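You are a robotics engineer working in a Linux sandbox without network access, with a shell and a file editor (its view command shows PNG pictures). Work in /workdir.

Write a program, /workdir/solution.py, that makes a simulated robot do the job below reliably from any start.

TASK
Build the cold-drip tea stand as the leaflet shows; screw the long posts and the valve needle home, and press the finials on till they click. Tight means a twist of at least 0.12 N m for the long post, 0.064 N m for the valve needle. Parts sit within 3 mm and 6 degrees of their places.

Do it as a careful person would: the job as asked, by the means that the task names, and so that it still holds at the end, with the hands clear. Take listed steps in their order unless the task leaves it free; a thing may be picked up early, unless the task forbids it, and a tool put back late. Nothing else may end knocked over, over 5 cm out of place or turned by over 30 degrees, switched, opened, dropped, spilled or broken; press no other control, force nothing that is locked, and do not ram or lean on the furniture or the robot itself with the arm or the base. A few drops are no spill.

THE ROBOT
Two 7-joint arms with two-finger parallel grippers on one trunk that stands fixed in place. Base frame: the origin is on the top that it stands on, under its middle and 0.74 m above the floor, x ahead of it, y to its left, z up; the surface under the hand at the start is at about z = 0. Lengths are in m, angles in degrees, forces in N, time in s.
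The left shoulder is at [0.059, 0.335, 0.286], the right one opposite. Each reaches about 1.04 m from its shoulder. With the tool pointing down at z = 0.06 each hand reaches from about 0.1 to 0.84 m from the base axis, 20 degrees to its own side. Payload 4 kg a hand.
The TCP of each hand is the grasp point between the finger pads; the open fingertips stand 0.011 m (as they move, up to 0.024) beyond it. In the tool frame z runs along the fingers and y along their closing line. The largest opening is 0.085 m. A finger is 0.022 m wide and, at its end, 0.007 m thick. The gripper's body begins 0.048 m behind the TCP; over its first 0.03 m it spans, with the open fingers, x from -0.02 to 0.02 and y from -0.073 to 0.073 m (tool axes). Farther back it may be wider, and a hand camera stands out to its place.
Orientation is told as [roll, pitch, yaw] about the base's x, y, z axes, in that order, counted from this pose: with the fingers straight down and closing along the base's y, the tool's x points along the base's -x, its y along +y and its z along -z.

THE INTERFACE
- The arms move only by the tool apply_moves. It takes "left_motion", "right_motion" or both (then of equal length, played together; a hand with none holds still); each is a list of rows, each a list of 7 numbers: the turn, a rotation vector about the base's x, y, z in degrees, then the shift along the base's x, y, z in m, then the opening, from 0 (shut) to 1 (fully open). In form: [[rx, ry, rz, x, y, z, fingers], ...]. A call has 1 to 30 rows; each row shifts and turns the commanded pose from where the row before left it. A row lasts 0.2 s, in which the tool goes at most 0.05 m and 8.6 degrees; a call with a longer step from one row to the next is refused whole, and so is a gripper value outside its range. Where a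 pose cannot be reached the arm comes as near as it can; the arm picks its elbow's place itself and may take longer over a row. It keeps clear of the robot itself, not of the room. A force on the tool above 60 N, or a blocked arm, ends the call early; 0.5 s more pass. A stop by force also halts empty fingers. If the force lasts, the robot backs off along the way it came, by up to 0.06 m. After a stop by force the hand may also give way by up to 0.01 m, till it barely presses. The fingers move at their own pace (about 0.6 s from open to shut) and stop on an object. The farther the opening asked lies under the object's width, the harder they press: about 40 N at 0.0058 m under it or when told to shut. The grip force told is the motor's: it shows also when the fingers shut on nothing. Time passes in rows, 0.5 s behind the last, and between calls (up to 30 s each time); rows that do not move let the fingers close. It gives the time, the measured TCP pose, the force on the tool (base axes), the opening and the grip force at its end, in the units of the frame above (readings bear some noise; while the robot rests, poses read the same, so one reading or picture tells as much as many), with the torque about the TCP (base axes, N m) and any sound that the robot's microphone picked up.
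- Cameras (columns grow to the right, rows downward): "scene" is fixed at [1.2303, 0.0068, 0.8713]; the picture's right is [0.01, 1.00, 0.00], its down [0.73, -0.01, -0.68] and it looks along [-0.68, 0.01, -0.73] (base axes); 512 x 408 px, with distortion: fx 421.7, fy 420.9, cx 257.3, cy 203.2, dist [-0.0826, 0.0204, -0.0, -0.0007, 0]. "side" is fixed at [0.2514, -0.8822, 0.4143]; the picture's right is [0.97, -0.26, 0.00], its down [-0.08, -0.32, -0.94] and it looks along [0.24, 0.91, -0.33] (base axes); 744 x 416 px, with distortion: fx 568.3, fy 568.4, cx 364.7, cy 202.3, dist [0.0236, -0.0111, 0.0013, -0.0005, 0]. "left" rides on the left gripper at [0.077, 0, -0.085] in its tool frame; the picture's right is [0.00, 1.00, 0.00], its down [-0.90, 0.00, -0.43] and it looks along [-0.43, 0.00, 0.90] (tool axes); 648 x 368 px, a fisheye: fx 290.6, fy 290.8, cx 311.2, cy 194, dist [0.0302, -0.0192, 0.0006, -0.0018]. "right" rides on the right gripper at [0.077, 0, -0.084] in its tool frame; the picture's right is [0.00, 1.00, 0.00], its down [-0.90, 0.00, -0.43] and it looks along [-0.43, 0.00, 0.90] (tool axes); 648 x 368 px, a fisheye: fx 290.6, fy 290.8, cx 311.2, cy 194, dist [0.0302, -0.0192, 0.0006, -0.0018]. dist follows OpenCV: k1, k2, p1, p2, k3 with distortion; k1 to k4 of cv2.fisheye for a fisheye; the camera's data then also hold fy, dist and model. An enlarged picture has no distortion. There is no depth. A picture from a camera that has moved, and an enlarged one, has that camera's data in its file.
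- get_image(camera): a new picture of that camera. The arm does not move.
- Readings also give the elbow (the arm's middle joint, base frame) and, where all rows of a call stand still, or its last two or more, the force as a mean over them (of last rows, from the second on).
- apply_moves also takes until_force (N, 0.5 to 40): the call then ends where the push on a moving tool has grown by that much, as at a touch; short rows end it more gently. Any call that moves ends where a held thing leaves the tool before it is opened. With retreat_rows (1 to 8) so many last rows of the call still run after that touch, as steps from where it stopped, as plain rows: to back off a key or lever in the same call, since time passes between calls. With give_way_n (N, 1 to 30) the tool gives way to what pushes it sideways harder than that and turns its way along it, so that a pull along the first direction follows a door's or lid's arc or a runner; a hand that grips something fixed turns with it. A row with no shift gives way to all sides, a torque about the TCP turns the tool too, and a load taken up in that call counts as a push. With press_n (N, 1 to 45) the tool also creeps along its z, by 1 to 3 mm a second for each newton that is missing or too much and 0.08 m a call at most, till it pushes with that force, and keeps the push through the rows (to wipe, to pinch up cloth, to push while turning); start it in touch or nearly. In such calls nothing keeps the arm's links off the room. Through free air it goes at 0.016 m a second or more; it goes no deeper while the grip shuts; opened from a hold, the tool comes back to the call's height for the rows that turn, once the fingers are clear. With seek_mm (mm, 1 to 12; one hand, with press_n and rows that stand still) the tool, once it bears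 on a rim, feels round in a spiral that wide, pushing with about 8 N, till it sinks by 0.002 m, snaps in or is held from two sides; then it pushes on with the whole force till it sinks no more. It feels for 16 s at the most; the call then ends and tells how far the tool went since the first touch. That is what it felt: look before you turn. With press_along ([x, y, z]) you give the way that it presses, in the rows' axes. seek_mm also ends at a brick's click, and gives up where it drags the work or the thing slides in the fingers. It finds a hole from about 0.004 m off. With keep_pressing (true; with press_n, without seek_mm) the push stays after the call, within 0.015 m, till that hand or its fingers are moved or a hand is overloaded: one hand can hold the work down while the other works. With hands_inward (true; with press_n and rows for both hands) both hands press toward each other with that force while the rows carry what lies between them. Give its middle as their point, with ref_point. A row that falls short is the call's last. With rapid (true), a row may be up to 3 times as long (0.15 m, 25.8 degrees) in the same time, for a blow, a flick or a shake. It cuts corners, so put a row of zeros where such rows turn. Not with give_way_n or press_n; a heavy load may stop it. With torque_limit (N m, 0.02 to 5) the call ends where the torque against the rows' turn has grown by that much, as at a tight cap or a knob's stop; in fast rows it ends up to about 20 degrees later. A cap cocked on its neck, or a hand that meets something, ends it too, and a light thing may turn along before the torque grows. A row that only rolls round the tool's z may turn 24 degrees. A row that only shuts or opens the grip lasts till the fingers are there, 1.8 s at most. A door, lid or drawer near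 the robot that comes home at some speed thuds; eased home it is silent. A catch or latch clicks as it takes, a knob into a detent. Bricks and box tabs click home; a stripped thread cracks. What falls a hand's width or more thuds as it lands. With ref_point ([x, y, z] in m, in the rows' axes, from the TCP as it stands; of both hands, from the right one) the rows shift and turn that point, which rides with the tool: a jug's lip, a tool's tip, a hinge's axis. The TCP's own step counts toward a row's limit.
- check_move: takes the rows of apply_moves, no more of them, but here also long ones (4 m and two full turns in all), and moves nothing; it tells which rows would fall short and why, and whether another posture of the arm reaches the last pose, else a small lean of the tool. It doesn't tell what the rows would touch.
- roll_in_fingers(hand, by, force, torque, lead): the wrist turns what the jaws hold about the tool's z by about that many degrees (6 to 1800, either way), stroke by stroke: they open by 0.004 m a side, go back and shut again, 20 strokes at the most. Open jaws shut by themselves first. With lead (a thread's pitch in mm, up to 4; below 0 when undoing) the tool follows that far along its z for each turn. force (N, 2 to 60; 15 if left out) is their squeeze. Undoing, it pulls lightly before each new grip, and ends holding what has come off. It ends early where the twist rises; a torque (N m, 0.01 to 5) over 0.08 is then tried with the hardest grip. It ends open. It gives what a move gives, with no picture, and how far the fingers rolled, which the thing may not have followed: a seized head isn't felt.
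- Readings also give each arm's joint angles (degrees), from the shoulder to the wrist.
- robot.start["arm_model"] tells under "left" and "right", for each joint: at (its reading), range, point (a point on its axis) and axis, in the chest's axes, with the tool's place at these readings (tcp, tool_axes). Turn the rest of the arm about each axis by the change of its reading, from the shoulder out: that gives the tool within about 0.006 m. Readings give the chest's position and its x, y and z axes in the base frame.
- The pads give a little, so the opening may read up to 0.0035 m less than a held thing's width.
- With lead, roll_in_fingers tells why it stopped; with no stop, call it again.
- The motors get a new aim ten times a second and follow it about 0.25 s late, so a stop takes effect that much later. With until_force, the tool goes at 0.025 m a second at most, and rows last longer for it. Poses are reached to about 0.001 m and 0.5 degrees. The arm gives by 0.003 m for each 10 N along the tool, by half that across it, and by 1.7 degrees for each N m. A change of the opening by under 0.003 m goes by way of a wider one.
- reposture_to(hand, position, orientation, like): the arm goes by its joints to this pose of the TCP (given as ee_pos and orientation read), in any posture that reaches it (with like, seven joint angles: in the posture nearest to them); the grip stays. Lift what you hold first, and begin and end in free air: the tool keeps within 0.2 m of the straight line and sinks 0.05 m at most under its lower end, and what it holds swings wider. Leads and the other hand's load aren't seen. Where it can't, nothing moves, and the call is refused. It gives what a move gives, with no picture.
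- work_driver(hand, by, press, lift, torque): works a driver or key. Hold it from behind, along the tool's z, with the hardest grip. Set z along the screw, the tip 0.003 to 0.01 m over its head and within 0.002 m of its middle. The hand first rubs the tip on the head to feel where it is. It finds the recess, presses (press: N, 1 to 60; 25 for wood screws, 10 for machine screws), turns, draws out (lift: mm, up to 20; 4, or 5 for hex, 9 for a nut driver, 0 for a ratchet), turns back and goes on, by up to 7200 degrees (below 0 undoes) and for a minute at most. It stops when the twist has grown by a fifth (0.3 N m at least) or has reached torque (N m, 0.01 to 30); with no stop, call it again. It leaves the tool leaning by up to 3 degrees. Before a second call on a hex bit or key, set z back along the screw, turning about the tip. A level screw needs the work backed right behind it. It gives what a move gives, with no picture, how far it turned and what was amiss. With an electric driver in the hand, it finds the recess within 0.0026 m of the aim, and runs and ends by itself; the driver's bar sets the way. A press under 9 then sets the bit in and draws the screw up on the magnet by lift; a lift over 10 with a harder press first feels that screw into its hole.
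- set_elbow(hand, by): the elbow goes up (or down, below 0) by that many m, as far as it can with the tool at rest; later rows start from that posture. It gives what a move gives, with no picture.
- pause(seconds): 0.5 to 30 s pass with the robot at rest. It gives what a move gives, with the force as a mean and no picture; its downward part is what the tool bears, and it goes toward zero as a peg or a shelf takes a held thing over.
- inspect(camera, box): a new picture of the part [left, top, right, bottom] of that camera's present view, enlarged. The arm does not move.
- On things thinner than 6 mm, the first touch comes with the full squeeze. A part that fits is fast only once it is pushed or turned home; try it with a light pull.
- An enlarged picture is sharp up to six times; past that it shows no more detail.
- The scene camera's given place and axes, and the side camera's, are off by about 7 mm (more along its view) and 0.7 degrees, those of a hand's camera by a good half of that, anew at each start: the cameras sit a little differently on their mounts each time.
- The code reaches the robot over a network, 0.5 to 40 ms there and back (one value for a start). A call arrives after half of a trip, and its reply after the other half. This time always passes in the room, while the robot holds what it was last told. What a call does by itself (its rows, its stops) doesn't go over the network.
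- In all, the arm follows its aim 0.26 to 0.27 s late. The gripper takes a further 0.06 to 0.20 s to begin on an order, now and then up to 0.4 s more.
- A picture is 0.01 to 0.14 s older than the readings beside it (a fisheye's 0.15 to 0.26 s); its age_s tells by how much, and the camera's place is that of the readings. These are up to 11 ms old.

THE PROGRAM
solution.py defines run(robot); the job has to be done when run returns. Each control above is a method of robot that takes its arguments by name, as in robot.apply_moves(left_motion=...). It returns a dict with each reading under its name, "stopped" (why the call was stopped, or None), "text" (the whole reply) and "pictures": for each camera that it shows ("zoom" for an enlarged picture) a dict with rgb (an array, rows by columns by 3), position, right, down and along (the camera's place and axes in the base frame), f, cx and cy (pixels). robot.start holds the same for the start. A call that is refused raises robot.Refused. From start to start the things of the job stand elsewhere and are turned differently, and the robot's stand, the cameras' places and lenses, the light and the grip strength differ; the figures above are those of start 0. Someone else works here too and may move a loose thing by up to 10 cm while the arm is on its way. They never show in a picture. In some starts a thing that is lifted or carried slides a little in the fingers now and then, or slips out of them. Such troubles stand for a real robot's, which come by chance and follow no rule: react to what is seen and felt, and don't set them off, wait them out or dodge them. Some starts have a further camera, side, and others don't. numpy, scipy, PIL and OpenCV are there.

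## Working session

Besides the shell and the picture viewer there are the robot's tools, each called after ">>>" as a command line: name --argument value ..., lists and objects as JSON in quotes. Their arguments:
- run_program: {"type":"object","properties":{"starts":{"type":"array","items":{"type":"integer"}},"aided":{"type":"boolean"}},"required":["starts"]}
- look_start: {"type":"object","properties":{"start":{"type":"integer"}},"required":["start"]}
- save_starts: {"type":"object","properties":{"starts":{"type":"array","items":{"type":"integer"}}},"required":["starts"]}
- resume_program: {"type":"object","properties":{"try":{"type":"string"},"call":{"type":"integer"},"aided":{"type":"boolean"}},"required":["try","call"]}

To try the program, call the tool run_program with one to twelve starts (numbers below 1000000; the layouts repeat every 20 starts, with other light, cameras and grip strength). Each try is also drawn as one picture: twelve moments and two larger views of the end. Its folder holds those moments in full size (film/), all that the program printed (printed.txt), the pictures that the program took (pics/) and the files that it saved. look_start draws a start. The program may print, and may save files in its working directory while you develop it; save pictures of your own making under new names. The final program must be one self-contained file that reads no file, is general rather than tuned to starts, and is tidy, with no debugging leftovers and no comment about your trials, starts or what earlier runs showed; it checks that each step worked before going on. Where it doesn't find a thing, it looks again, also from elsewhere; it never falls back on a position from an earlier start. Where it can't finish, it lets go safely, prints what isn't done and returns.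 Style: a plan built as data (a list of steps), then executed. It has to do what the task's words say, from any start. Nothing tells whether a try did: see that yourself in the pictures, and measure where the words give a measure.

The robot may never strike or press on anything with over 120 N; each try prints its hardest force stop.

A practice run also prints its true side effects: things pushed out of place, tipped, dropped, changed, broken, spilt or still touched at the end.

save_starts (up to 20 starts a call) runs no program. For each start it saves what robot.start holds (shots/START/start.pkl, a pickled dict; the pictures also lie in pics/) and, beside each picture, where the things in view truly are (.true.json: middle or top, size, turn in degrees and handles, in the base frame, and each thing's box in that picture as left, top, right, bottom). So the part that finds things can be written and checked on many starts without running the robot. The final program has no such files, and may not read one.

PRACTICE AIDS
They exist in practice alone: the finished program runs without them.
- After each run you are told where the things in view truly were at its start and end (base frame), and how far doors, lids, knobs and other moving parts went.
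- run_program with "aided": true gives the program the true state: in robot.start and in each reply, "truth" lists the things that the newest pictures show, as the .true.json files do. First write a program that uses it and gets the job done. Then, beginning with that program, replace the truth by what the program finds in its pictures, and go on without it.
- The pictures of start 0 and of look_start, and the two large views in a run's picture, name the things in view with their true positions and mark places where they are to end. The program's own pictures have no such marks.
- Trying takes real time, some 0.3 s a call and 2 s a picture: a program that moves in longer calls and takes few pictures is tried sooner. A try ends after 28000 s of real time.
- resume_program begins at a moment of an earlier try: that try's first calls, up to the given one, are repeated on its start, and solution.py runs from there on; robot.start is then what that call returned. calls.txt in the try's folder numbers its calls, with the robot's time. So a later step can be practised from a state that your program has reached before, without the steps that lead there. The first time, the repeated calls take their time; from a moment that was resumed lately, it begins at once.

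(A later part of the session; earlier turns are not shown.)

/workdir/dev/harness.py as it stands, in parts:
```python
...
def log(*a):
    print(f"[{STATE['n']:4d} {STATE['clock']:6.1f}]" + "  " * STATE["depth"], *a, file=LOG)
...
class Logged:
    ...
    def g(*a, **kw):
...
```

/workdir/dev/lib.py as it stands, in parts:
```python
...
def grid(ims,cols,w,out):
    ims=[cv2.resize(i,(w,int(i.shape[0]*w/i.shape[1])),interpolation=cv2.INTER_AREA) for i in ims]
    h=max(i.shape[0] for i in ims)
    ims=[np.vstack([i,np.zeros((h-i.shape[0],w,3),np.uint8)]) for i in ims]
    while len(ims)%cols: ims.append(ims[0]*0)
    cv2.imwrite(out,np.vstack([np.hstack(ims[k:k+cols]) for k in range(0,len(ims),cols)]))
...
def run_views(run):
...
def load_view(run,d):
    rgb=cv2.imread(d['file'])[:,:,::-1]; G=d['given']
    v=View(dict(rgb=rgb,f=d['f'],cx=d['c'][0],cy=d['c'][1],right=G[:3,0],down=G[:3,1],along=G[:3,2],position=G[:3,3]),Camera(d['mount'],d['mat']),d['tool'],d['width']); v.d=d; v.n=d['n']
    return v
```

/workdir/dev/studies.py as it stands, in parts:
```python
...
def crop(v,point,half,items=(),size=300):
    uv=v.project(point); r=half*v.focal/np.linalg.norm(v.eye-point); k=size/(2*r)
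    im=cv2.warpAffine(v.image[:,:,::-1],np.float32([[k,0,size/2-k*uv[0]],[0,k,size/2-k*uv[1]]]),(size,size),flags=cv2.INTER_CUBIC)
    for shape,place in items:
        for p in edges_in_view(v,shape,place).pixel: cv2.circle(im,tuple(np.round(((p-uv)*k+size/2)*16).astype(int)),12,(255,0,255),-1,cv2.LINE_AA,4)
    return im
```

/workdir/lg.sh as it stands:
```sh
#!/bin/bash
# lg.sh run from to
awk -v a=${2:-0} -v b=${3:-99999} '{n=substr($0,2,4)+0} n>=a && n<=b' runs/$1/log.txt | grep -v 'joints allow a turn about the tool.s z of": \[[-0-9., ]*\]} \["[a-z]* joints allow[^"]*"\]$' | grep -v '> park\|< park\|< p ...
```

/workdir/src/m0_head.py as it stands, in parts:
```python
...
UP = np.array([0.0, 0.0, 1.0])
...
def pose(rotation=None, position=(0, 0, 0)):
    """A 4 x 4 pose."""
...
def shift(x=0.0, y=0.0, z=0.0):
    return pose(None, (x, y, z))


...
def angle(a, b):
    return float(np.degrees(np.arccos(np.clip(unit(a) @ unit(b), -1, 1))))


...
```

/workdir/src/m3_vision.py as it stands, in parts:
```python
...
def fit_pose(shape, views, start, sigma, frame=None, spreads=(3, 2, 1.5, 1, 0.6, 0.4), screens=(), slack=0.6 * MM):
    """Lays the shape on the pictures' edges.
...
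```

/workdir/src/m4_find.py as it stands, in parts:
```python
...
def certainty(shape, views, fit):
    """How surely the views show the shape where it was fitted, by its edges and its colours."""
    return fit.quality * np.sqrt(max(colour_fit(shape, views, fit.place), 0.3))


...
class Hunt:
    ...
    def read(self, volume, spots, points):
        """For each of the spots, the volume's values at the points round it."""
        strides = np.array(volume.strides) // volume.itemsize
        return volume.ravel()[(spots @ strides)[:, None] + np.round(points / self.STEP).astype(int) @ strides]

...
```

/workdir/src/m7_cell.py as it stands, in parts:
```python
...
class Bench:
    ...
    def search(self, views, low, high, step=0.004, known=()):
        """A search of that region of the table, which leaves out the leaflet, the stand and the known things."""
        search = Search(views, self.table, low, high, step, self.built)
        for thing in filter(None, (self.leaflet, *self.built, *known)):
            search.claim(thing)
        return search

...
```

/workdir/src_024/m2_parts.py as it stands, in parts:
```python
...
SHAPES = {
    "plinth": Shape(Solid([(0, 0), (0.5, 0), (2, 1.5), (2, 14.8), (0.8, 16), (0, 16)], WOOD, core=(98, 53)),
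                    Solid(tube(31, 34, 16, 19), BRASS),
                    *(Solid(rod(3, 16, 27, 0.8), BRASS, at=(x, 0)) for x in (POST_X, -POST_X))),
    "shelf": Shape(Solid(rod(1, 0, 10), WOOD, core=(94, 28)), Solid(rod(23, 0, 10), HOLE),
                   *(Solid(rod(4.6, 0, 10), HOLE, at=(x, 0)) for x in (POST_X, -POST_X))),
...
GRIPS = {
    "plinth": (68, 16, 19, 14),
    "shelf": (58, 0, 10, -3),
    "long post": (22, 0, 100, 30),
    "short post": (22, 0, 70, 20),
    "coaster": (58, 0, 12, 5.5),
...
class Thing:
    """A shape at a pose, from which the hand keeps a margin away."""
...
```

```bash
cd /workdir; cat src/m6_ways.py | sed -n 1,200p; grep -n "check_fit\|SAY\|fit check_fit" runs/024_start250/log.txt | head -40
```

```text
# ---------------------------------------------------------------- ways and grasps

STANDOFF = 0.065
CRUISE = 0.15
ARM_RADIUS = 0.055


def cheapest(options, *surcharges):
    """Yields the options, given as (cost, option), by rising cost; surcharges are worked out only as needed."""
    heap = sorted((cost, k, 0, option) for k, (cost, option) in enumerate(options) if cost < np.inf)
    while heap:
        cost, k, stage, option = heapq.heappop(heap)
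        if stage == len(surcharges):
            yield cost, option
            continue
        cost += surcharges[stage](option)
        if cost < np.inf:
            heapq.heappush(heap, (cost, k, stage + 1, option))


def column(foot, height, step=0.02):
    """Poses from height above foot down to it."""
    return [moved(foot, UP * z) for z in np.linspace(height, 0, int(height / step) + 2)]


def ways(start, goal, cruise):
    """Paths from start to goal that rise, cross over and come down, the plainest first."""
    a, b = start[:3, 3], goal[:3, 3]
    swing = unit(np.cross(start[:3, 2], goal[:3, 2])) * np.radians(angle(start[:3, 2], goal[:3, 2]))
    twist = heading(inverse(nudged(start, np.r_[0, 0, 0, swing])) @ goal)
    across, near = unit(np.cross(UP, b - a)), np.linalg.norm((b - a)[:2]) < 0.08
    levels = [0.0] * int(near) + [cruise] + [z for z in (0.24, 0.3, 0.36, 0.42, 0.48) if z > cruise + 0.02] + [0.0]
    bends = [(0, 1, 0), (0.35, 1, 0), (0, 0.65, 0), (0.35, 0.65, 0), (0.3, 0.7, 0.15), (0.3, 0.7, -0.15)]
    for level, (first, last, aside), spin in itertools.product(levels, bends, (twist, twist - 360 * np.sign(twist))):
        vias = [(np.maximum(a + s * (b - a), [-np.inf, -np.inf, level]) + aside * across, s) for s in (first, last)]
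        path, degrees = [], abs(spin) + np.degrees(np.linalg.norm(swing))
        for (p, s), (q, t) in itertools.pairwise([(a, 0), *vias, (b, 1)]):
            count = int(np.ceil(max(np.linalg.norm(q - p) / 0.04, degrees * (t - s) / 8) - 1e-6))
            for share in np.linspace(0, 1, count + 1)[bool(not path):] if count else ():
                done = s + share * (t - s)
                path.append(nudged(start @ turn("z", spin * done), np.r_[p + share * (q - p) - a, swing * done]))
        yield spin, path or [goal]


def sidesteps(start):
    """Poses near start, from which there may be a way out of a tight spot."""
    return [moved(start, turn("z", way)[:3, 0] * reach + UP * 0.01) for reach in (0.05, 0.12)
            for way in range(0, 360, 45)]


class Room:
    """The things that an arm has to keep clear of; it may come nearer to them by slack."""

    FAR = 0.02

    def __init__(self, things, slack=0.0):
        self.things, self.slack = things, slack
        corners = [apply(thing.pose, thing.shape.hull) for thing in things]
        self.low = np.array([c.min(0) - t.margin for c, t in zip(corners, things)]) - 1.5 * self.FAR
        self.high = np.array([c.max(0) + t.margin for c, t in zip(corners, things)]) + 1.5 * self.FAR

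    def gaps(self, points, radii, extra=0.0):
        """Yields each thing near the balls, and how much room is left between them and it."""
        points, radii = points.reshape(-1, 3), np.broadcast_to(radii, points.shape[:-1]).ravel()
        low, high = self.low - extra, self.high + extra
        for k in np.flatnonzero(np.all((low < points.max(0)) & (high > points.min(0)), 1)):
            thing, near = self.things[k], np.flatnonzero(points[:, 2] < high[k, 2])
            near = near[np.all((points[near] > low[k]) & (points[near] < high[k]), 1)]
            if len(near):
                gaps = thing.shape.gap(apply(inverse(thing.pose), points[near])) - radii[near]
                yield thing, gaps.min() - thing.margin + self.slack

    def clearance(self, poses, cloud):
        return [gap for _, gap in self.gaps(np.array([apply(p, cloud[:, :3]) for p in poses]), cloud[:, 3])]

    def crowding(self, poses, cloud):
        """A cost that grows as the cloud, at these poses, comes near to things; infinite if it meets one."""
        gaps = np.array(self.clearance(poses, cloud))
        return np.inf if np.any(gaps < 0) else np.sum(np.maximum(1 - gaps / 0.015, 0) ** 2)

    def route(self, model, joints, start, goal, cloud, then=(), accept=None):
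        """A free path to goal from which the arm can go on through the poses then, and its last joints."""
        cruise = CRUISE - min(np.min(cloud[:, :3] @ p[2, :3]) for p in (start, goal))
        ends = [min(self.clearance([p], cloud), default=self.FAR) - 2 * MM for p in (start, goal)]
        grazed = [thing for thing, gap in self.gaps(model.bones(joints), ARM_RADIUS, extra=0.04) if gap < 0]
        stuck = Counter()
        for spin, path in ways(start, goal, cruise):
            if stuck[spin] > 7:
                continue
            postures = model.trace(joints, [*path, *then])
            if postures is None:
                stuck[spin] += 1
            elif (self.hand_passes([start, *path], cloud, ends) and self.arm_passes(model, postures, grazed)
                  and (not accept or accept([*path, *then]))):
                return path, postures[-1]
        return None

    def hand_passes(self, path, cloud, ends):
        """Whether the cloud keeps a safe gap all along; near the ends the gap there is enough."""
        points = np.array([apply(p, cloud[:, :3]) for p in path])
        points = np.concatenate([points, (points[1:] + points[:-1]) / 2])
        safe = 0.015
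        for end, gap in zip((points[0], points[len(path) - 1]), ends):
            safe = np.minimum(safe, gap + 0.2 * np.linalg.norm(points - end, axis=2))
        return all(gap > 0 for _, gap in self.gaps(points, cloud[:, 3] + safe))

    def arm_passes(self, model, postures, grazed):
        """Whether the arm keeps clear of all things but those that it is near to already."""
        bones = np.array([model.bones(joints) for joints in postures[::2] + postures[-1:]])
        return all(gap > 0 or thing in grazed for thing, gap in self.gaps(bones, ARM_RADIUS, extra=0.04))


@dataclass
class Grasp:
    """A way to take a part: its pose (spun to suit), its pose in the tool's frame, and the fingers' opening."""
    place: np.ndarray
    held: np.ndarray
    opening: float
    tilt: float
    from_home: bool = False  # whether the arm has to set out from home

    @property
    def tool(self):
        return self.place @ inverse(self.held)


@cache
def pad_places(name, tilt, up):
    """For a hand that leans by tilt from the part's axis: its axes, the places of its TCP that hold, and how well.

    up is the direction in the part's frame that points up as it is put down.
    """
    width, low, high, lowest = np.array(GRIPS[name]) * MM
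    tip, axes, hull = fingertip(width), (turn("y", tilt) @ DOWN)[:3, :3], SHAPES[name].hull
    tcp = np.insert(cells((-0.012, low - 0.02), (0.0121, high + 0.03), 0.0005).reshape(-1, 2)[::3], 1, 0, 1)
    tcp -= (tip - 0.008) * axes[:, 2]
    on_pad = (UP * np.linspace(low, high, 24)[:, None] - tcp[:, None]) @ axes
    touching = (np.abs(on_pad[..., 0]) < PAD_HALF_WIDTH - 2 * MM) & (np.abs(on_pad[..., 2] - tip + 0.016) < 0.016)
    contact, share = touching.mean(1) * (high - low), touching / (touching.sum(1, keepdims=True) + 1e-6)
    floor = lowest if up[2] > 0.9 else np.min(hull @ up) + 2 * MM
    fits = ((contact > min(4 * MM, 0.6 * (high - low)))
            & (np.min(hull @ axes[:, 2]) - tcp @ axes[:, 2] > -PALM)
            & (tcp @ up + np.min(finger_ends(width) @ axes.T @ up) > floor))
    merit = (np.minimum(contact / min(0.028, high - low), 1)
             - np.sum(share * (25 * np.abs(on_pad[..., 0]) + 0.3 * (on_pad[..., 2] > tip - 3 * MM)), 1))
    return pose(axes), tcp[fits], merit[fits]


def holds(part, tilt, way):
    """Yields ways to hold a part with fingers that point that way: surcharge, shift of the pads, their best side."""
    width, low, high, _ = np.array(GRIPS[part.name]) * MM
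    yield 0, 0, UP
    if high - low > 0.05 and part.tilt > 30:
        yield 0.5, 0, -UP
    if abs(tilt) == 90:
        yield 5, -way * (3 * MM + 0.12 * width), -way
    if part.name == "shelf":
        yield from ((8, np.array([off_centre, 0, 0]), UP) for off_centre in (0.06, -0.06))


def grasps(part, tilts, up, table):
    """Yields (cost, Grasp) for hands that lean by the tilts from the part's axis, from all sides."""
    level = np.degrees(np.arctan2(part.pose[2, 1], part.pose[2, 0]))
    spins = (0, 180) if part.name == "shelf" else level + np.arange(0, 360, 15)
    for tilt, spin, spare in itertools.product(tilts, spins, (0.018, 0.01)):
        axes, tcp, merit = pad_places(part.name, tilt, tuple(np.round(up, 3)))
        place, opening = part.pose @ turn("z", spin), min(part.width + spare, WIDEST)
        tool = place @ axes
        lean = angle(tool[:3, 2], -UP)
        ends = np.concatenate([finger_ends(part.width), finger_ends(opening)]) @ tool[:3, :3].T
        for surcharge, offset, side in holds(part, tilt, axes[:3, 2]) if lean <= 58 else ():
            tips = apply(place, tcp + offset)[:, None] + ends
            clear = np.all(tips[..., 2] > MAT_TOP * (table.inset(tips[..., :2]) > -3 * MM) + 1.5 * MM, 1)
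            if clear.any():
                best = np.where(clear, merit + tcp @ side, -np.inf).argmax()
                cost = (lean + abs(tilt)) / 35 + 2 * (1 - merit[best]) + 2 * abs(tool[2, 1]) + 0.7 * (spare < 0.015)
                yield cost + surcharge, Grasp(place, inverse(moved(axes, tcp[best] + offset)), opening, tilt)


def viewpoints(arm, target, azimuth, reach, side, slant=0):
    """Yields (cost, tool pose) from which the camera sees the target from about that far, that side and aslant."""
    outward = unit((target - arm.model.shoulder) * [1, 1, 0])
    for lean, spin, extra in itertools.product((0, 15, -15, 30, 45), (0, 25, -25, 50, -50), (0, 0.06, 0.15)):
        axes = turn(np.cross(outward, UP), lean) @ turn("z", azimuth + side + spin) @ DOWN @ turn("y", -slant)
        tool = shift(*target) @ axes @ shift(-0.04, 0, 0.085 - reach - extra)
        yield abs(lean) / 20 + abs(spin) / 30 + extra * 12 + arm.model.strain(tool), tool


176:[ 123  247.9]   > check_fit job(st4 m0 t1441)
184:[ 128  252.9]     fit check_fit q0.95 d [ 0.2 -0.1 -0. ] rot [ 0.1  0.6 -0. ]
185:[ 128  252.9]   < check_fit  = None cpu0.2
263:[ 176  378.3]   > check_fit job(st4 m0 t1438)
271:[ 181  383.1]     fit check_fit q0.98 d [-0.6 -0.3 -0. ] rot [-0.   0.2 -0. ]
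272:[ 181  383.1]   < check_fit  = None cpu0.2
299:[ 191  408.5]   SAY coaster: it slipped out of the fingers
361:[ 234  468.1]   SAY coaster: it slipped out of the fingers
430:[ 306  567.9]   > check_fit job(st1 m1 t0)
436:[ 309  573.5]     fit check_fit q0.74 d [ 0.  -1.2  0. ] rot [ 0.4  0.1 -0. ]
447:[ 315  582.6]   < check_fit  = None cpu0.8
493:[ 339  622.0]   > check_fit job(st2 m0 t0)
502:[ 344  626.9]     fit check_fit q0.40 d [ 1.2 -0.5  0. ] rot [-1.2 -0.2  0. ]
526:[ 363  653.0]   < check_fit TROUBLE it does not sit in its place
527:[ 363  653.0]   SAY beaker: it does not sit in its place
594:[ 434  752.6]   > check_fit job(st1 m0 t0)
602:[ 438  759.0]     fit check_fit q0.40 d [ 1.1 -1.1  0.1] rot [-1.6 -0.9 -0. ]
626:[ 457  783.6]   < check_fit TROUBLE it does not sit in its place
627:[ 457  783.6]   SAY beaker: it does not sit in its place
694:[ 528  893.6]   > check_fit job(st1 m0 t0)
701:[ 531  898.6]     fit check_fit q0.31 d [ 1.8 -0.9 -0. ] rot [-1.  -1.9 -0. ]
724:[ 549  918.0]   < check_fit TROUBLE it does not sit in its place
725:[ 549  918.0]   SAY beaker: it does not sit in its place
792:[ 620 1020.0]   > check_fit job(st1 m0 t0)
800:[ 624 1026.3]     fit check_fit q0.42 d [ 1.5 -1.   0.1] rot [-1.4 -1.3 -0. ]
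824:[ 643 1051.0]   < check_fit TROUBLE it does not sit in its place
825:[ 643 1051.0]   SAY beaker: it does not sit in its place
893:[ 715 1158.0]   > check_fit job(st1 m0 t0)
905:[ 718 1163.2]     fit check_fit q0.37 d [ 1.7 -1.2  0. ] rot [-0.1 -1.8 -0. ]
928:[ 736 1183.2]   < check_fit TROUBLE it does not sit in its place
929:[ 736 1183.2]   SAY beaker: it does not sit in its place
996:[ 807 1288.8]   > check_fit job(st1 m0 t0)
1004:[ 811 1295.3]     fit check_fit q0.33 d [ 1.3 -0.7  0.1] rot [-1.4 -1.6  0. ]
1028:[ 830 1319.8]   < check_fit TROUBLE it does not sit in its place
1029:[ 830 1319.8]   SAY beaker: it does not sit in its place
1097:[ 902 1428.4]   > check_fit job(st1 m0 t0)
1104:[ 905 1433.4]     fit check_fit q0.37 d [ 1.8 -1.2 -0.1] rot [-0.7 -1.4  0. ]
1127:[ 923 1452.8]   < check_fit TROUBLE it does not sit in its place
1128:[ 923 1452.8]   SAY beaker: it does not sit in its place
1130:[ 923 1452.8] SAY Not done: beaker, shelf, dripper, strainer, spreader, short post, short post, shelf, finial, finial, tank, needle, lid
```

```bash
cd /workdir; W=200 ./lg.sh 024_start250 188 316 | grep -v "apply\|check_move" | cut -c1-200 | head -90; cat dev/sm.py | head -20; cat dev/t27.py | head -40
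```

```text
[ 188 400.9] > set_down left list192
[ 190 407.0] extra {'heard': 'thud'} ['heard: thud']
[ 191 408.5] < hover TROUBLE it slipped out of the fingers
[ 191 408.5] < set_down TROUBLE it slipped out of the fingers
[ 191 408.5] < reposition TROUBLE it slipped out of the fingers
[ 191 408.5] SAY coaster: it slipped out of the fingers
[ 191 408.5] > fetch job(st0 m0 t0)
[ 191 408.5] > take_stock 
[ 194 412.1] look left [200. 180. 0.] r1000 dist444 f324
[ 197 414.2] look left [460. 180. 0.] r1000 dist445 f324
[ 200 416.0] look left [720. 180. 0.] r1000 dist444 f324
[ 203 422.8] repos L n1 d[0 0 0] -> [471.4 454.5 391.8] [ -0.1 0. -162.9] w68.4 g0 F[-1.1 0.8 -0.7] Tz-0.02 
[ 206 427.1] look right [ 200. -180. 0.] r1000 dist499 f324
[ 209 429.3] look right [ 460. -180. 0.] r1000 dist438 f324
[ 212 431.1] look right [ 720. -180. 0.] r1000 dist439 f324
[ 212 431.1] < take_stock = None cpu1.0
[ 212 431.1] coaster(566.3,238.8,10.0 h-0.0)s0.67 tilt0
[ 212 431.1] beaker(605.3,-116.5,10.0 h0.8)s0.44 tilt0
[ 212 431.1] shelf(433.8,-242.4,20.0 h44.8)s0.65 tilt0
[ 212 431.1] dripper(564.4,347.6,-0.0 h-0.0)s0.68 tilt0
[ 212 431.1] strainer(654.2,-36.2,10.0 h-0.1)s0.67 tilt0
[ 212 431.1] spreader(679.3,362.2,10.0 h-0.0)s0.75 tilt0
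[ 212 431.1] short post(477.6,177.7,10.0 h0.3)s0.44 tilt0
[ 212 431.1] short post(159.4,-164.8,10.7 z=(-0.674,-0.739,0.008) h-98.4)s0.83 tilt90
[ 212 431.1] shelf(370.9,-179.1,20.0 h44.9)s0.54 tilt0
[ 212 431.1] finial(579.3,2.7,10.0 h0.0)s0.56 tilt0
[ 212 431.1] finial(406.7,-65.1,10.0 h-0.0)s0.54 tilt0
[ 212 431.1] tank(687.1,259.6,10.0 h-0.0)s0.65 tilt0
[ 212 431.1] needle(770.2,227.5,10.1 z=(0.013,-0.022,1.000) h0.1)s0.56 tilt1
[ 212 431.1] lid(777.5,334.3,-0.0 h0.0)s0.59 tilt0
[ 212 431.1] > study coaster(566.3,238.8,10.0 h-0.0)s0.67
[ 215 434.7] look right [566. 239. 16.] r70 dist255 f1076
[ 218 437.7] look right [566. 239. 16.] r70 dist206 f877
[ 221 441.7] look right [566. 239. 16.] r70 dist206 f878
[ 221 441.7] < study = None
[ 221 441.7] found coaster(565.8,239.2,10.0 h0.0)s0.77 tilt0
[ 221 441.7] truth cork coaster [-1.8 -1.2 -0. ] yaw -121.0 tilt 0 z [0.01, 0.022]
[ 221 441.7] < choose_grasp [coaster(565.8,239.2,10.0 h0.0)s0.77] list7 list24 0.020 = [left,coaster(565.8,239.2,10.0 h0.0)s0.77,Grasp(t0 o76 held(-0.5,0.0,25.3 z=(0.000,0.000,-1.000) h180.0))] cpu2.3
[ 221 441.7] > pick left coaster(565.8,239.2,10.0 h0.0)s0.77 Grasp(t0 o76 held(-0.5,0.0,25.3 z=(0.000,0.000,-1.000) h180.0))
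[ 227 454.7] look left [566. 239. 16.] r50 dist187 f1196
[ 227 454.7] fit confirm q0.99 d [-0.1 0.1 -0. ] rot [ 0. -0. 0.]
[ 227 454.7] < confirm left coaster(565.8,239.2,10.0 h0.0)s0.77 = True
[ 227 454.7] truth cork coaster [0.3 0.7 0. ] yaw -121.0 tilt 0 z [0.01, 0.022]
[ 231 462.5] > insert job(st0 m0 t0)
[ 234 468.1] < hover TROUBLE it slipped out of the fingers
[ 234 468.1] < insert TROUBLE it slipped out of the fingers
[ 234 468.1] SAY coaster: it slipped out of the fingers
[ 234 468.1] > take_stock 
[ 237 472.0] look left [200. 180. 0.] r1000 dist444 f324
[ 240 474.2] look left [460. 180. 0.] r1000 dist444 f324
[ 243 475.9] look left [720. 180. 0.] r1000 dist444 f324
[ 246 480.3] repos L n1 d[0 0 0] -> [471.4 454.3 391.5] [ -0.2 0. -162.8] w68.4 g0 F[-0.5 0.3 -0.1] Tz0.01 
[ 249 484.5] look right [ 200. -180. 0.] r1000 dist439 f324
[ 252 486.7] look right [ 460. -180. 0.] r1000 dist439 f324
[ 255 488.5] look right [ 720. -180. 0.] r1000 dist439 f324
[ 258 494.3] look right [ 200. -120. 0.] r1000 dist438 f324
[ 261 496.4] look right [ 460. -120. 0.] r1000 dist437 f324
[ 264 498.2] look right [ 720. -120. 0.] r1000 dist434 f324
[ 267 505.8] repos R n1 d[0 0 0] -> [ 471.5 -454.5 392. ] [ 0.1 0. 163.2] w85.2 g0 F[-0.5 0.4 0.5] Tz-0.01 
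[ 270 511.2] look left [200. 120. 0.] r1000 dist445 f324
[ 273 513.3] look left [460. 120. 0.] r1000 dist446 f324
[ 276 515.1] look left [720. 120. 0.] r1000 dist447 f324
[ 279 519.7] look left [200. 260. 0.] r1000 dist444 f324
[ 282 521.4] look left [460. 260. 0.] r1000 dist445 f324
[ 285 523.2] look left [720. 260. 0.] r1000 dist444 f324
[ 290 530.8] look right [ 200. -260. 0.] r1000 dist439 f324
[ 293 532.6] look right [ 460. -260. 0.] r1000 dist439 f324
[ 296 534.4] look right [ 720. -260. 0.] r1000 dist441 f324
[ 296 534.4] > study short post(158.6,-165.1,11.1 z=(-0.677,-0.736,0.018) h-132.0)s0.52
[ 299 554.4] look right [ 129. -197. 12.] r85 dist199 f671
[ 302 559.0] look right [ 129. -197. 12.] r85 dist265 f909
[ 306 567.9] look right [ 129. -197. 12.] r85 dist265 f911
[ 306 567.9] < study = None cpu2.4
[ 306 567.9] found short post(159.7,-164.7,10.8 z=(-0.674,-0.739,0.007) h-82.5)s0.76 tilt90
[ 306 567.9] truth short post [-1.4 -0.1 -0. ] yaw -42.0 tilt 90 z [-0.001, 0.023]
[ 306 567.9] < take_stock = None cpu21.1
[ 306 567.9] coaster(563.7,237.3,10.0 h0.0)s0.00 tilt0
[ 306 567.9] beaker(604.8,-117.4,10.0 h-0.1)s0.47 tilt0
[ 306 567.9] shelf(372.3,-180.5,20.0 h44.8)s0.65 tilt0
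[ 306 567.9] dripper(566.6,345.4,-0.0 h-0.2)s0.68 tilt0
[ 306 567.9] strainer(654.3,-38.2,10.0 h-0.1)s0.66 tilt0
[ 306 567.9] spreader(681.8,360.2,10.0 h-0.0)s0.76 tilt0
[ 306 567.9] short post(477.3,176.6,10.0 h0.2)s0.64 tilt0
[ 306 567.9] short post(159.7,-164.7,10.8 z=(-0.674,-0.739,0.007) h-82.5)s0.76 tilt90
[ 306 567.9] shelf(433.4,-242.5,20.0 h45.0)s0.69 tilt0
[ 306 567.9] finial(578.6,1.3,10.0 h0.1)s0.66 tilt0
[ 306 567.9] finial(405.5,-66.2,10.0 h-0.0)s0.62 tilt0
[ 306 567.9] tank(688.5,258.2,10.0 h0.3)s0.65 tilt0
[ 306 567.9] needle(772.9,226.0,10.0 z=(-0.018,0.015,1.000) h0.0)s0.58 tilt1
[ 306 567.9] lid(780.1,332.2,0.0 h0.1)s0.63 tilt0
# sm.py run:n,n,n run:n,n ... : raw views from several runs
exec(open('/workdir/dev/lib.py').read())
ims=[]
for a in sys.argv[1:]:
    run,ns=a.split(':'); run=run if '_' in run else '024_start'+run; V=run_views(run)
    for n in ns.split(','):
        n=max(k for k in V if k<=int(n)); im=cv2.imread(V[n]['file']); cv2.putText(im,f'{run[-3:]}:{n}',(5,30),0,1,(0,255,255),2); ims.append(im)
c=int(os.environ.get('C',4)); grid(ims,c,min(648,1800//c),'/workdir/pics/sv.png')
exec(open('/workdir/dev/lib.py').read()); exec(open('/workdir/dev/studies.py').read())
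import time
TABLES={}
def table_of(run):
    if run not in TABLES:
        D=list(run_views(run).values()); last={d['hand']:d for d in D[:40]}
        TABLES[run]=Table([load_view(run,dict(d,mount=last[d['hand']]['mount'],mat=last[d['hand']]['mat'])) for d in D[:6]])
    return TABLES[run]
S=studies(sys.argv[1]+'_start*',name=sys.argv[2] if len(sys.argv)>2 and sys.argv[2]!='all' else None)
pick=[int(a) for a in sys.argv[3:]]
for k,s in enumerate(S):
    if pick and k not in pick: continue
    vs=study_views(s); t=s['truth']; t0=time.time(); spot=s['spot'][:2]
    d=vs[-1].d; things=[Thing(n,p) for n,p in d['things'] if n in GRIPS]
    things=[x for x in things if not (x.name==s['name'] and np.linalg.norm(x.middle-s['spot'])<0.003)]
    built=things[len(things)-d['built']:] if d['built'] else []
    search=Search(vs,table_of(s['run']),spot-max(0.04,SHAPES[s["name"]].reach),spot+max(0.04,SHAPES[s["name"]].reach),0.002,built if 'Ledge' in globals() else [(b.shape,b.pose) for b in built])
    for x in things: search.claim(x)
    place,*_,score=search.study(s['name']) if hasattr(search,'study') else search.find(s['name'],count=12,reach=0.008,enough=0.85)
    if place is None: print(k,s['run'][-3:],s['views'][0],s['name'],'NONE',t and t['tilt']); continue
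    tilt=angle(place[:3,2],UP); e=np.linalg.norm(apply(place,SHAPES[s['name']].middle)-t['centre'])*1000 if t else -1
    bad=(not t and score>SURE) or t and (e>3 or abs(tilt-t['tilt'])>6 or score<SURE)
    print(k,s['run'][-3:],s['views'][0],s['name'],f"s{score:.2f} e{e:.1f} T{tilt:.0f}/{t and t['tilt']} {time.time()-t0:.1f}s",'BAD' if bad else '',flush=True)
```

```bash
cd /workdir; cat dev/lib.py | head -40; cat > dev/t55.py <<'E'
# coaster at its seat: fits with and without a coaster there
exec(open('/workdir/dev/lib.py').read())
def test(run,ns):
    V=run_views(run); vs=[load_view(run,V[n]) for n in ns]; d=vs[-1].d
    things=[Thing(n,p) for n,p in d['things'] if n in GRIPS]; built=things[len(things)-d['built']:]
    built=[b for b in built if b.name!='coaster']; screens=[(b.shape,b.pose) for b in built]
    seat=built[0].pose@shift(z=.016); sh=SHAPES['coaster']
    for group in [[v] for v in vs]+[vs]:
        f=fit_pose(sh,group,seat,[3,3,3,6,6,2],screens=screens); g=fit_pose(sh,group,seat,[2,2,1,3,3,1],screens=screens)
        print(run,[v.n for v in group],'slant',[round(angle(v.eye-seat[:3,3],UP)) for v in group],f'q{f.quality:.2f} c{certainty(sh,group,f):.2f}',((f.place-seat)[:3,3]*1000).round(1),f'| q{g.quality:.2f} c{certainty(sh,group,g):.2f}',((g.place-seat)[:3,3]*1000).round(1))
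    return [crop(v,seat[:3,3],.06,[(sh,seat)]) for v in vs]
ims=[]
for a in sys.argv[1:]:
    run,ns=a.split(':'); run=run if '_' in run else '024_start'+run; V=run_views(run); lo,hi=map(int,ns.split('-'))
    ims+=test(run,[n for n in V if lo<=n<=hi])
grid(ims,6,300,'pics/sv.png')
E
grep -n "check_fit job\|< check_fit" runs/024_start240/log.txt | sed -n 5,6p; grep -n "look" runs/024_start254/log.txt | awk -F'[][]' '$2+0>=147 && $2+0<175' | cut -c1-100; grep -h "fit check_fit" runs/02[1-4]_start*/log.txt | wc -l
```

```text
import pickle,glob,json,sys,os
for f in sorted(glob.glob('/workdir/'+os.environ.get('SRC','src')+'/m*.py')): exec(compile(open(f).read(),f,'exec'))
np.set_printoptions(precision=4,suppress=True,linewidth=170)
def draw(view,items,scale=1):
    im=cv2.resize(view.image.astype(np.uint8)[:,:,::-1],None,fx=scale,fy=scale,interpolation=cv2.INTER_CUBIC).copy()
    for shape,place in items:
        uv=edges_in_view(view,shape,place).pixel
        for p in uv: cv2.circle(im,tuple(np.round(((p+.5)*scale-.5)*16).astype(int)),12,(255,0,255),-1,cv2.LINE_AA,4)
    return im
def grid(ims,cols,w,out):
    ims=[cv2.resize(i,(w,int(i.shape[0]*w/i.shape[1])),interpolation=cv2.INTER_AREA) for i in ims]
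    h=max(i.shape[0] for i in ims)
    ims=[np.vstack([i,np.zeros((h-i.shape[0],w,3),np.uint8)]) for i in ims]
    while len(ims)%cols: ims.append(ims[0]*0)
    cv2.imwrite(out,np.vstack([np.hstack(ims[k:k+cols]) for k in range(0,len(ims),cols)]))
def survey(i):
    return pickle.load(open(sorted(glob.glob(f'/workdir/runs/01[12]_start{i}/survey.pkl'))[0],'rb'))
def ray(v,uv):
    d=np.r_[(np.array(uv)-v.centre)/v.focal,1]; return v.eye,unit(v.pose[:3,:3]@d)
def tri(obs):
    A=np.zeros((3,3));b=np.zeros(3)
    for v,uv in obs:
        o,d=ray(v,uv); M=np.eye(3)-np.outer(d,d); A+=M; b+=M@o
    return np.linalg.solve(A,b)
def onplane(v,uv,z):
    o,d=ray(v,uv); return o+d*(z-o[2])/d[2]
NAMES={'stand plinth':'plinth','cork coaster':'coaster','white beaker':'beaker','stand shelf':'shelf','short post':'short post','green dripper':'dripper','leaf strainer':'strainer','red spreader':'spreader','water tank':'tank','tank lid':'lid','long post':'long post','brass finial':'finial'}
def truth(i):
    out={}
    for f in glob.glob(f'/workdir/shots/{i}/pics/*.true.json'):
        for t in json.load(open(f))['things']: out[(t['name'],tuple(t['centre']))]=dict(t,kind=NAMES[t['name']])
    return list(out.values())
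def views_of(i,cams=None):
    cams=cams or {h:Camera() for h in HANDS}; out=[]
    for z in survey(i)['views'][:12]:
        T=z['tool'][z['hand']] if isinstance(z['tool'],dict) else z['tool']
        v=View(z,cams[z['hand']],T,0.085); v.hand=z['hand']; v.tag=z['tag']; out.append(v)
    for h in HANDS: cams[h].mat_colour=mat_colour([v for v in out if v.hand==h and v.tag=='survey'])
    return cams,out
def calibrated(i):
392:[ 244  491.7]   > check_fit job(st2 m0 t0)
401:[ 249  497.9]   < check_fit  = None cpu0.3
182:[ 147  209.0]     look right [537.  78. 150.] r110 dist214 f503
191:[ 150  211.0]       look right [477.  33.  24.] r153 dist344 f599
193:[ 153  215.0]       look right [477.  33.  24.] r153 dist342 f594
195:[ 156  218.8]       look right [477.  33.  24.] r153 dist343 f595
198:[ 160  228.1]       look right [477.  33.  24.] r153 dist344 f598
205:[ 163  236.8]     look right [ 200. -180.    0.] r1000 dist457 f324
207:[ 166  239.1]     look right [ 460. -180.    0.] r1000 dist456 f324
209:[ 169  240.9]     look right [ 720. -180.    0.] r1000 dist457 f324
212:[ 174  247.4]     look left [200. 180.   0.] r1000 dist451 f324
705
```

```bash
cd /workdir; python3 dev/t55.py 250:307-315 254:150-160 240:245-249 252:276-292 256:400-415
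```

```text
024_start250 [309] slant [9] q0.76 c0.41 [ 0.2 -1.1  0.9] | q0.74 c0.40 [ 0.  -1.2  0. ]
024_start250 [312] slant [8] q0.77 c0.51 [ 0.9 -0.2  0.8] | q0.76 c0.50 [ 0.7 -0.2  0.1]
024_start250 [315] slant [10] q0.82 c0.63 [-0.7 -0.9  0.2] | q0.82 c0.63 [-0.7 -0.9  0.1]
024_start250 [309, 312, 315] slant [9, 8, 10] q0.65 c0.43 [-0.1 -1.2 -0.2] | q0.65 c0.43 [-0.1 -1.2 -0.1]Traceback (most recent call last):
  File "/workdir/dev/t55.py", line 15, in <module>
    ims+=test(run,[n for n in V if lo<=n<=hi])
         ~~~~^^^^^^^^^^^^^^^^^^^^^^^^^^^^^^^^^
  File "/workdir/dev/t55.py", line 11, in test
    return [crop(v,seat[:3,3],.06,[(sh,seat)]) for v in vs]
            ^^^^
NameError: name 'crop' is not defined. Did you mean: 'group'?
```

View /workdir/pics/sv.png

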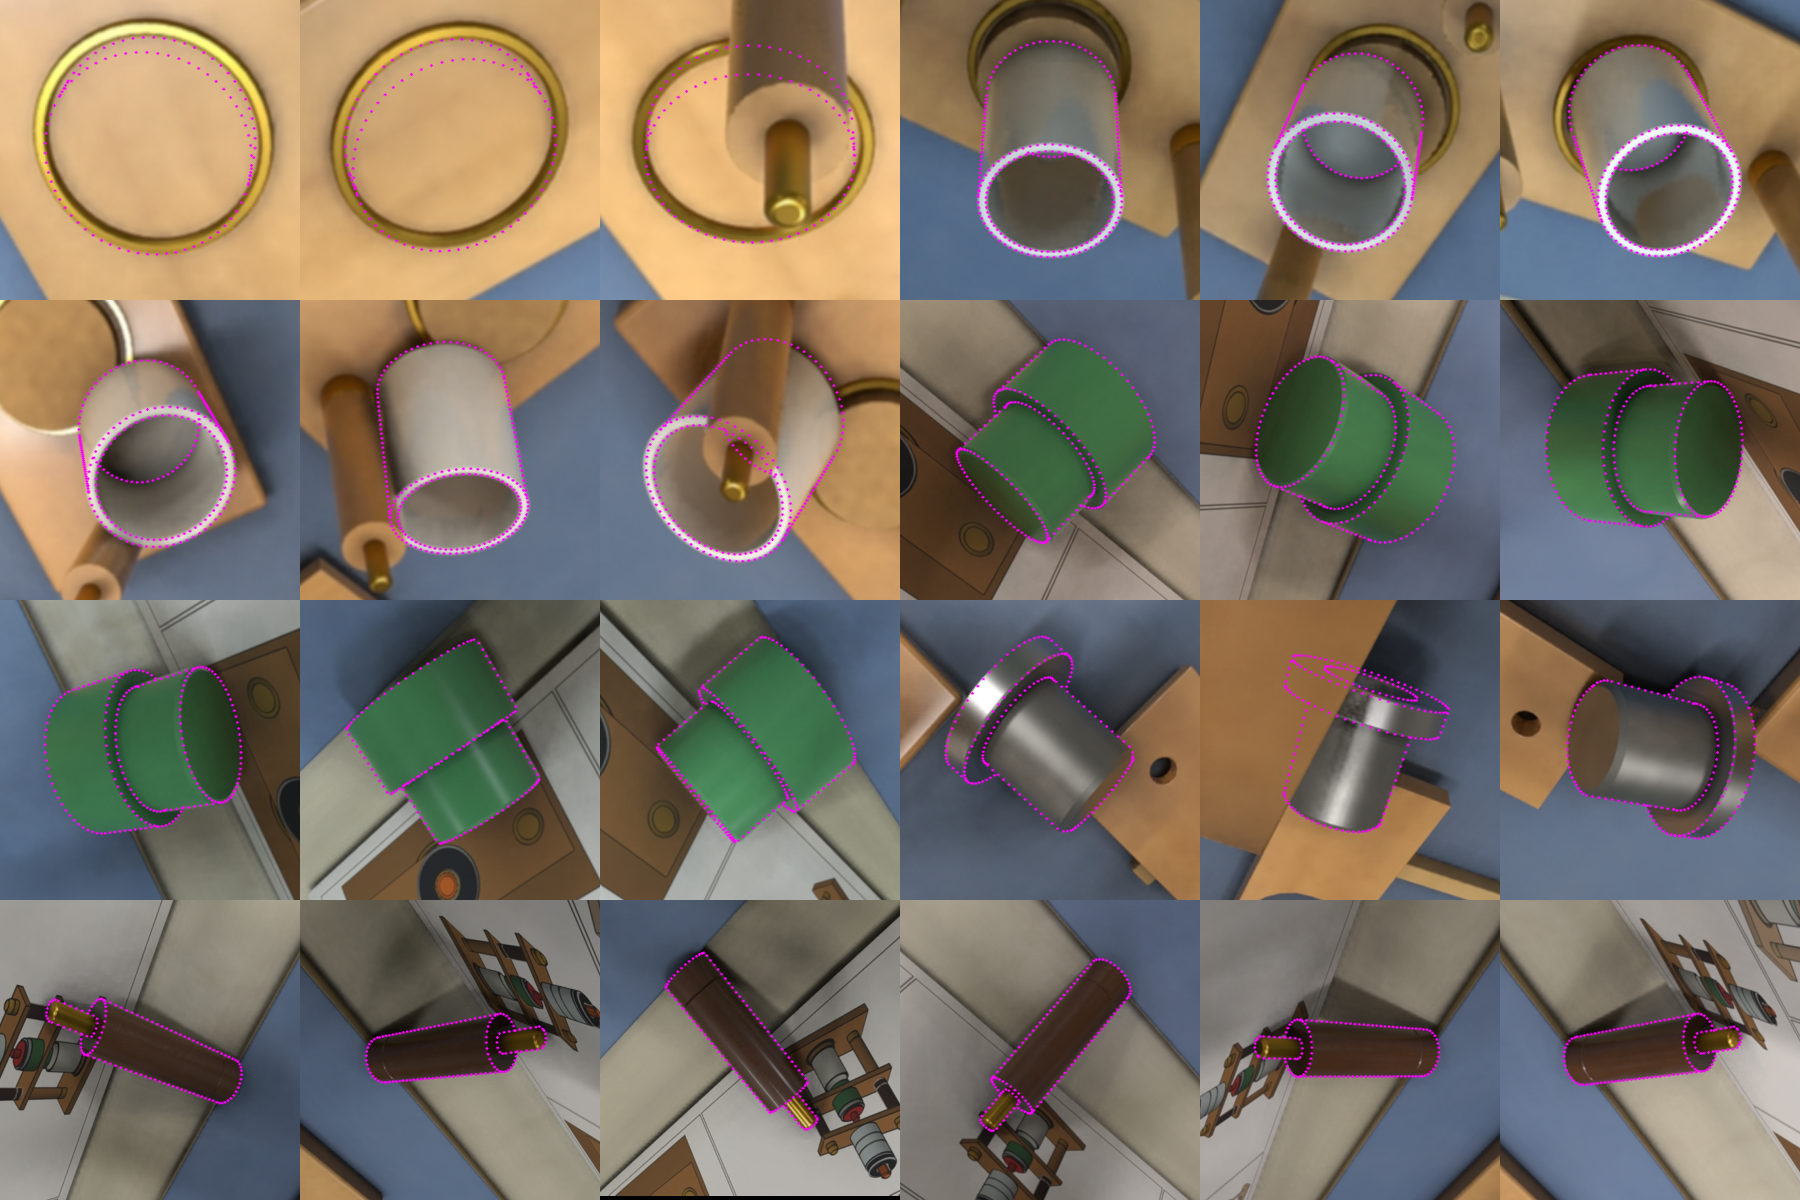

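```bash
cd /workdir; sed -i "s#^exec(open('/workdir/dev/lib.py').read())\$#exec(open('/workdir/dev/lib.py').read()); exec(open('/workdir/dev/studies.py').read())#" dev/t55.py; python3 dev/t55.py 250:307-315 254:150-160 240:245-249 256:400-415
```

```text
024_start250 [309] slant [9] q0.76 c0.41 [ 0.2 -1.1  0.9] | q0.74 c0.40 [ 0.  -1.2  0. ]
024_start250 [312] slant [8] q0.77 c0.51 [ 0.9 -0.2  0.8] | q0.76 c0.50 [ 0.7 -0.2  0.1]
024_start250 [315] slant [10] q0.82 c0.63 [-0.7 -0.9  0.2] | q0.82 c0.63 [-0.7 -0.9  0.1]
024_start250 [309, 312, 315] slant [9, 8, 10] q0.65 c0.43 [-0.1 -1.2 -0.2] | q0.65 c0.43 [-0.1 -1.2 -0.1]
024_start254 [150] slant [26] q0.57 c0.50 [ 1.2 -0.3 -0.2] | q0.59 c0.52 [ 1.2 -0.3 -0.1]
024_start254 [153] slant [31] q0.62 c0.53 [-0.7  0.7 -0.1] | q0.63 c0.54 [-0.5  0.5 -0.1]
024_start254 [156] slant [37] q0.51 c0.38 [-1.8 -0.7 -0.9] | q0.32 c0.23 [-0.7 -0.2 -0.1]
024_start254 [160] slant [38] q0.26 c0.22 [ 0.8 -1.5 -1. ] | q0.26 c0.22 [ 0.7 -0.8 -0.1]
024_start254 [150, 153, 156, 160] slant [26, 31, 37, 38] q0.41 c0.36 [-0.4 -0.6 -2.7] | q0.35 c0.30 [-0.1 -0.4 -0.7]
024_start240 [249] slant [8] q1.00 c0.90 [ 0.1 -0.  -0.3] | q1.00 c0.90 [ 0.1  0.  -0.1]
024_start240 [249] slant [8] q1.00 c0.90 [ 0.1 -0.  -0.3] | q1.00 c0.90 [ 0.1  0.  -0.1]
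024_start256 [400] slant [7] q0.66 c0.40 [0.2 0.4 1. ] | q0.67 c0.40 [0.3 0.4 0.1]
024_start256 [403] slant [16] q0.78 c0.63 [-0.6  0.2 -0.7] | q0.68 c0.55 [-0.5  0.  -0.1]
024_start256 [406] slant [27] q0.80 c0.61 [-0.7  0.3 -1.2] | q0.67 c0.51 [-0.9  0.4 -0.2]
024_start256 [409] slant [31] q0.57 c0.47 [-0.5 -0.1 -0.3] | q0.52 c0.43 [-0.4 -0.2 -0.1]
024_start256 [413] slant [32] q0.47 c0.34 [-1.  -0.2 -0. ] | q0.48 c0.35 [-0.9 -0.3  0. ]
024_start256 [400, 403, 406, 409, 413] slant [7, 16, 27, 31, 32] q0.59 c0.46 [-1.   0.3 -1.1] | q0.58 c0.45 [-1.   0.1 -0.5]
```

```bash
cd /workdir; cat > /tmp/q.py <<'E'
import glob,re,collections,numpy as np
Q=collections.defaultdict(list); odd=[]
for f in sorted(glob.glob('runs/02[0-4]_start*/log.txt')):
    part=None; st=None
    for l in open(f):
        m=re.search(r'> carry_out ([a-z ]+)@',l)
        if m: part=m[1]
        m=re.search(r'> check_fit job\(st(\d)',l)
        if m: st=int(m[1]); n0=l[1:5]
        m=re.search(r'fit check_fit q([\d.]+)',l)
        if m: q=float(m[1])
        if '< check_fit' in l:
            if st>=2 and 'TROUBLE' not in l: Q[part].append(q)
            elif st<2: odd.append((f.split('/')[1],n0,part,st,q,'TROUBLE' in l))
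for p,q in Q.items(): print(p,len(q),np.percentile(q,[0,5,25,50]).round(2))
for o in odd: print(o)
E
python3 /tmp/q.py
```

```text
long post 114 [0.86 0.9  0.93 0.96]
coaster 56 [0.8  0.92 0.95 0.97]
beaker 53 [0.78 0.85 0.88 0.9 ]
shelf 94 [0.87 0.88 0.91 0.98]
dripper 49 [0.83 0.84 0.88 0.9 ]
strainer 46 [0.73 0.76 0.84 0.88]
spreader 45 [0.95 0.98 0.99 1.  ]
short post 88 [0.56 0.94 0.97 0.98]
finial 84 [0.75 0.81 0.88 0.9 ]
tank 42 [0.79 0.8  0.85 0.87]
needle 72 [0.4  0.59 0.83 0.88]
lid 39 [0.84 0.88 0.92 0.94]
('023_start240', ' 331', 'strainer', 1, 0.7, True)
('023_start240', ' 402', 'strainer', 1, 0.69, True)
('023_start240', ' 473', 'strainer', 1, 0.67, True)
('023_start240', ' 543', 'strainer', 1, 0.28, True)
('023_start240', ' 613', 'strainer', 1, 0.69, True)
('023_start240', ' 684', 'strainer', 1, 0.27, True)
('023_start241', ' 428', 'strainer', 1, 0.7, True)
('023_start241', ' 569', 'strainer', 1, 0.7, True)
('023_start241', ' 680', 'strainer', 1, 0.51, True)
('023_start241', ' 808', 'strainer', 1, 0.63, True)
('023_start241', ' 937', 'strainer', 1, 0.66, True)
('023_start242', ' 762', 'needle', 1, 0.89, True)
('023_start242', ' 763', 'needle', 1, 0.89, True)
('023_start242', ' 764', 'needle', 1, 0.84, False)
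('023_start243', ' 248', 'long post', 1, 0.07, True)
('023_start243', ' 586', 'spreader', 1, 0.1, True)
('023_start243', ' 657', 'spreader', 1, 0.25, True)
('023_start243', ' 728', 'spreader', 1, 0.06, True)
('023_start243', ' 798', 'spreader', 1, 0.19, True)
('023_start243', ' 869', 'spreader', 1, 0.08, True)
('023_start243', ' 940', 'spreader', 1, 0.26, True)
('023_start248', ' 319', 'beaker', 1, 0.22, True)
('023_start248', ' 390', 'beaker', 1, 0.14, True)
('023_start248', ' 461', 'beaker', 1, 0.19, True)
('023_start248', ' 531', 'beaker', 1, 0.13, True)
('023_start248', ' 602', 'beaker', 1, 0.21, True)
('023_start248', ' 673', 'beaker', 1, 0.14, True)
('023_start250', ' 284', 'beaker', 1, 0.41, True)
('023_start250', ' 365', 'beaker', 1, 0.33, True)
('023_start250', ' 445', 'beaker', 1, 0.34, True)
('023_start250', ' 526', 'beaker', 1, 0.33, True)
('023_start250', ' 606', 'beaker', 1, 0.37, True)
('023_start250', ' 687', 'beaker', 1, 0.34, True)
('023_start253', ' 710', 'needle', 1, 0.32, True)
('023_start253', ' 781', 'needle', 1, 0.33, True)
('023_start253', ' 853', 'needle', 1, 0.35, True)
('023_start253', ' 925', 'needle', 1, 0.3, True)
('023_start253', ' 996', 'needle', 1, 0.29, True)
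('023_start253', '1067', 'needle', 1, 0.32, True)
('023_start256', ' 302', 'dripper', 1, 0.21, True)
('023_start256', ' 372', 'dripper', 1, 0.14, True)
('023_start256', ' 442', 'dripper', 1, 0.22, True)
('023_start256', ' 513', 'dripper', 1, 0.13, True)
('023_start256', ' 584', 'dripper', 1, 0.22, True)
('024_start243', ' 307', 'shelf', 1, 0.11, True)
('024_start243', ' 399', 'shelf', 1, 0.13, True)
('024_start243', ' 495', 'shelf', 1, 0.1, True)
('024_start243', ' 589', 'shelf', 1, 0.12, True)
('024_start243', ' 690', 'shelf', 1, 0.1, True)
('024_start243', ' 786', 'shelf', 1, 0.28, True)
('024_start248', ' 192', 'long post', 1, 0.06, True)
('024_start250', ' 306', 'coaster', 1, 0.74, False)
('024_start250', ' 434', 'beaker', 1, 0.4, True)
('024_start250', ' 528', 'beaker', 1, 0.31, True)
('024_start250', ' 620', 'beaker', 1, 0.42, True)
('024_start250', ' 715', 'beaker', 1, 0.37, True)
('024_start250', ' 807', 'beaker', 1, 0.33, True)
('024_start250', ' 902', 'beaker', 1, 0.37, True)
('024_start252', ' 267', 'beaker', 1, 0.33, True)
('024_start252', ' 350', 'beaker', 1, 0.34, True)
('024_start252', ' 434', 'beaker', 1, 0.4, True)
('024_start252', ' 516', 'beaker', 1, 0.36, True)
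('024_start252', ' 600', 'beaker', 1, 0.3, True)
('024_start252', ' 683', 'beaker', 1, 0.39, True)
('024_start254', ' 138', 'long post', 1, 0.04, True)
('024_start254', ' 222', 'long post', 1, 0.14, True)
('024_start254', ' 304', 'long post', 1, 0.04, True)
('024_start254', ' 388', 'long post', 1, 0.17, True)
('024_start254', ' 471', 'long post', 1, 0.04, True)
('024_start254', ' 555', 'long post', 1, 0.18, True)
('024_start256', ' 308', 'beaker', 1, 0.19, True)
('024_start256', ' 391', 'beaker', 1, 0.21, True)
('024_start256', ' 599', 'strainer', 1, 0.75, True)
('024_start256', ' 712', 'strainer', 1, 0.69, True)
('024_start256', ' 826', 'strainer', 1, 0.75, True)
('024_start256', ' 939', 'strainer', 1, 0.63, True)
('024_start256', '1053', 'strainer', 1, 0.74, True)
('024_start256', '1166', 'strainer', 1, 0.63, True)
('024_start271', ' 419', 'dripper', 1, 0.21, True)
('024_start271', ' 543', 'dripper', 1, 0.19, True)
('024_start271', ' 664', 'dripper', 1, 0.17, True)
('024_start271', ' 788', 'dripper', 1, 0.23, True)
('024_start271', ' 909', 'dripper', 1, 0.18, True)
('024_start271', '1033', 'dripper', 1, 0.2, True)
```

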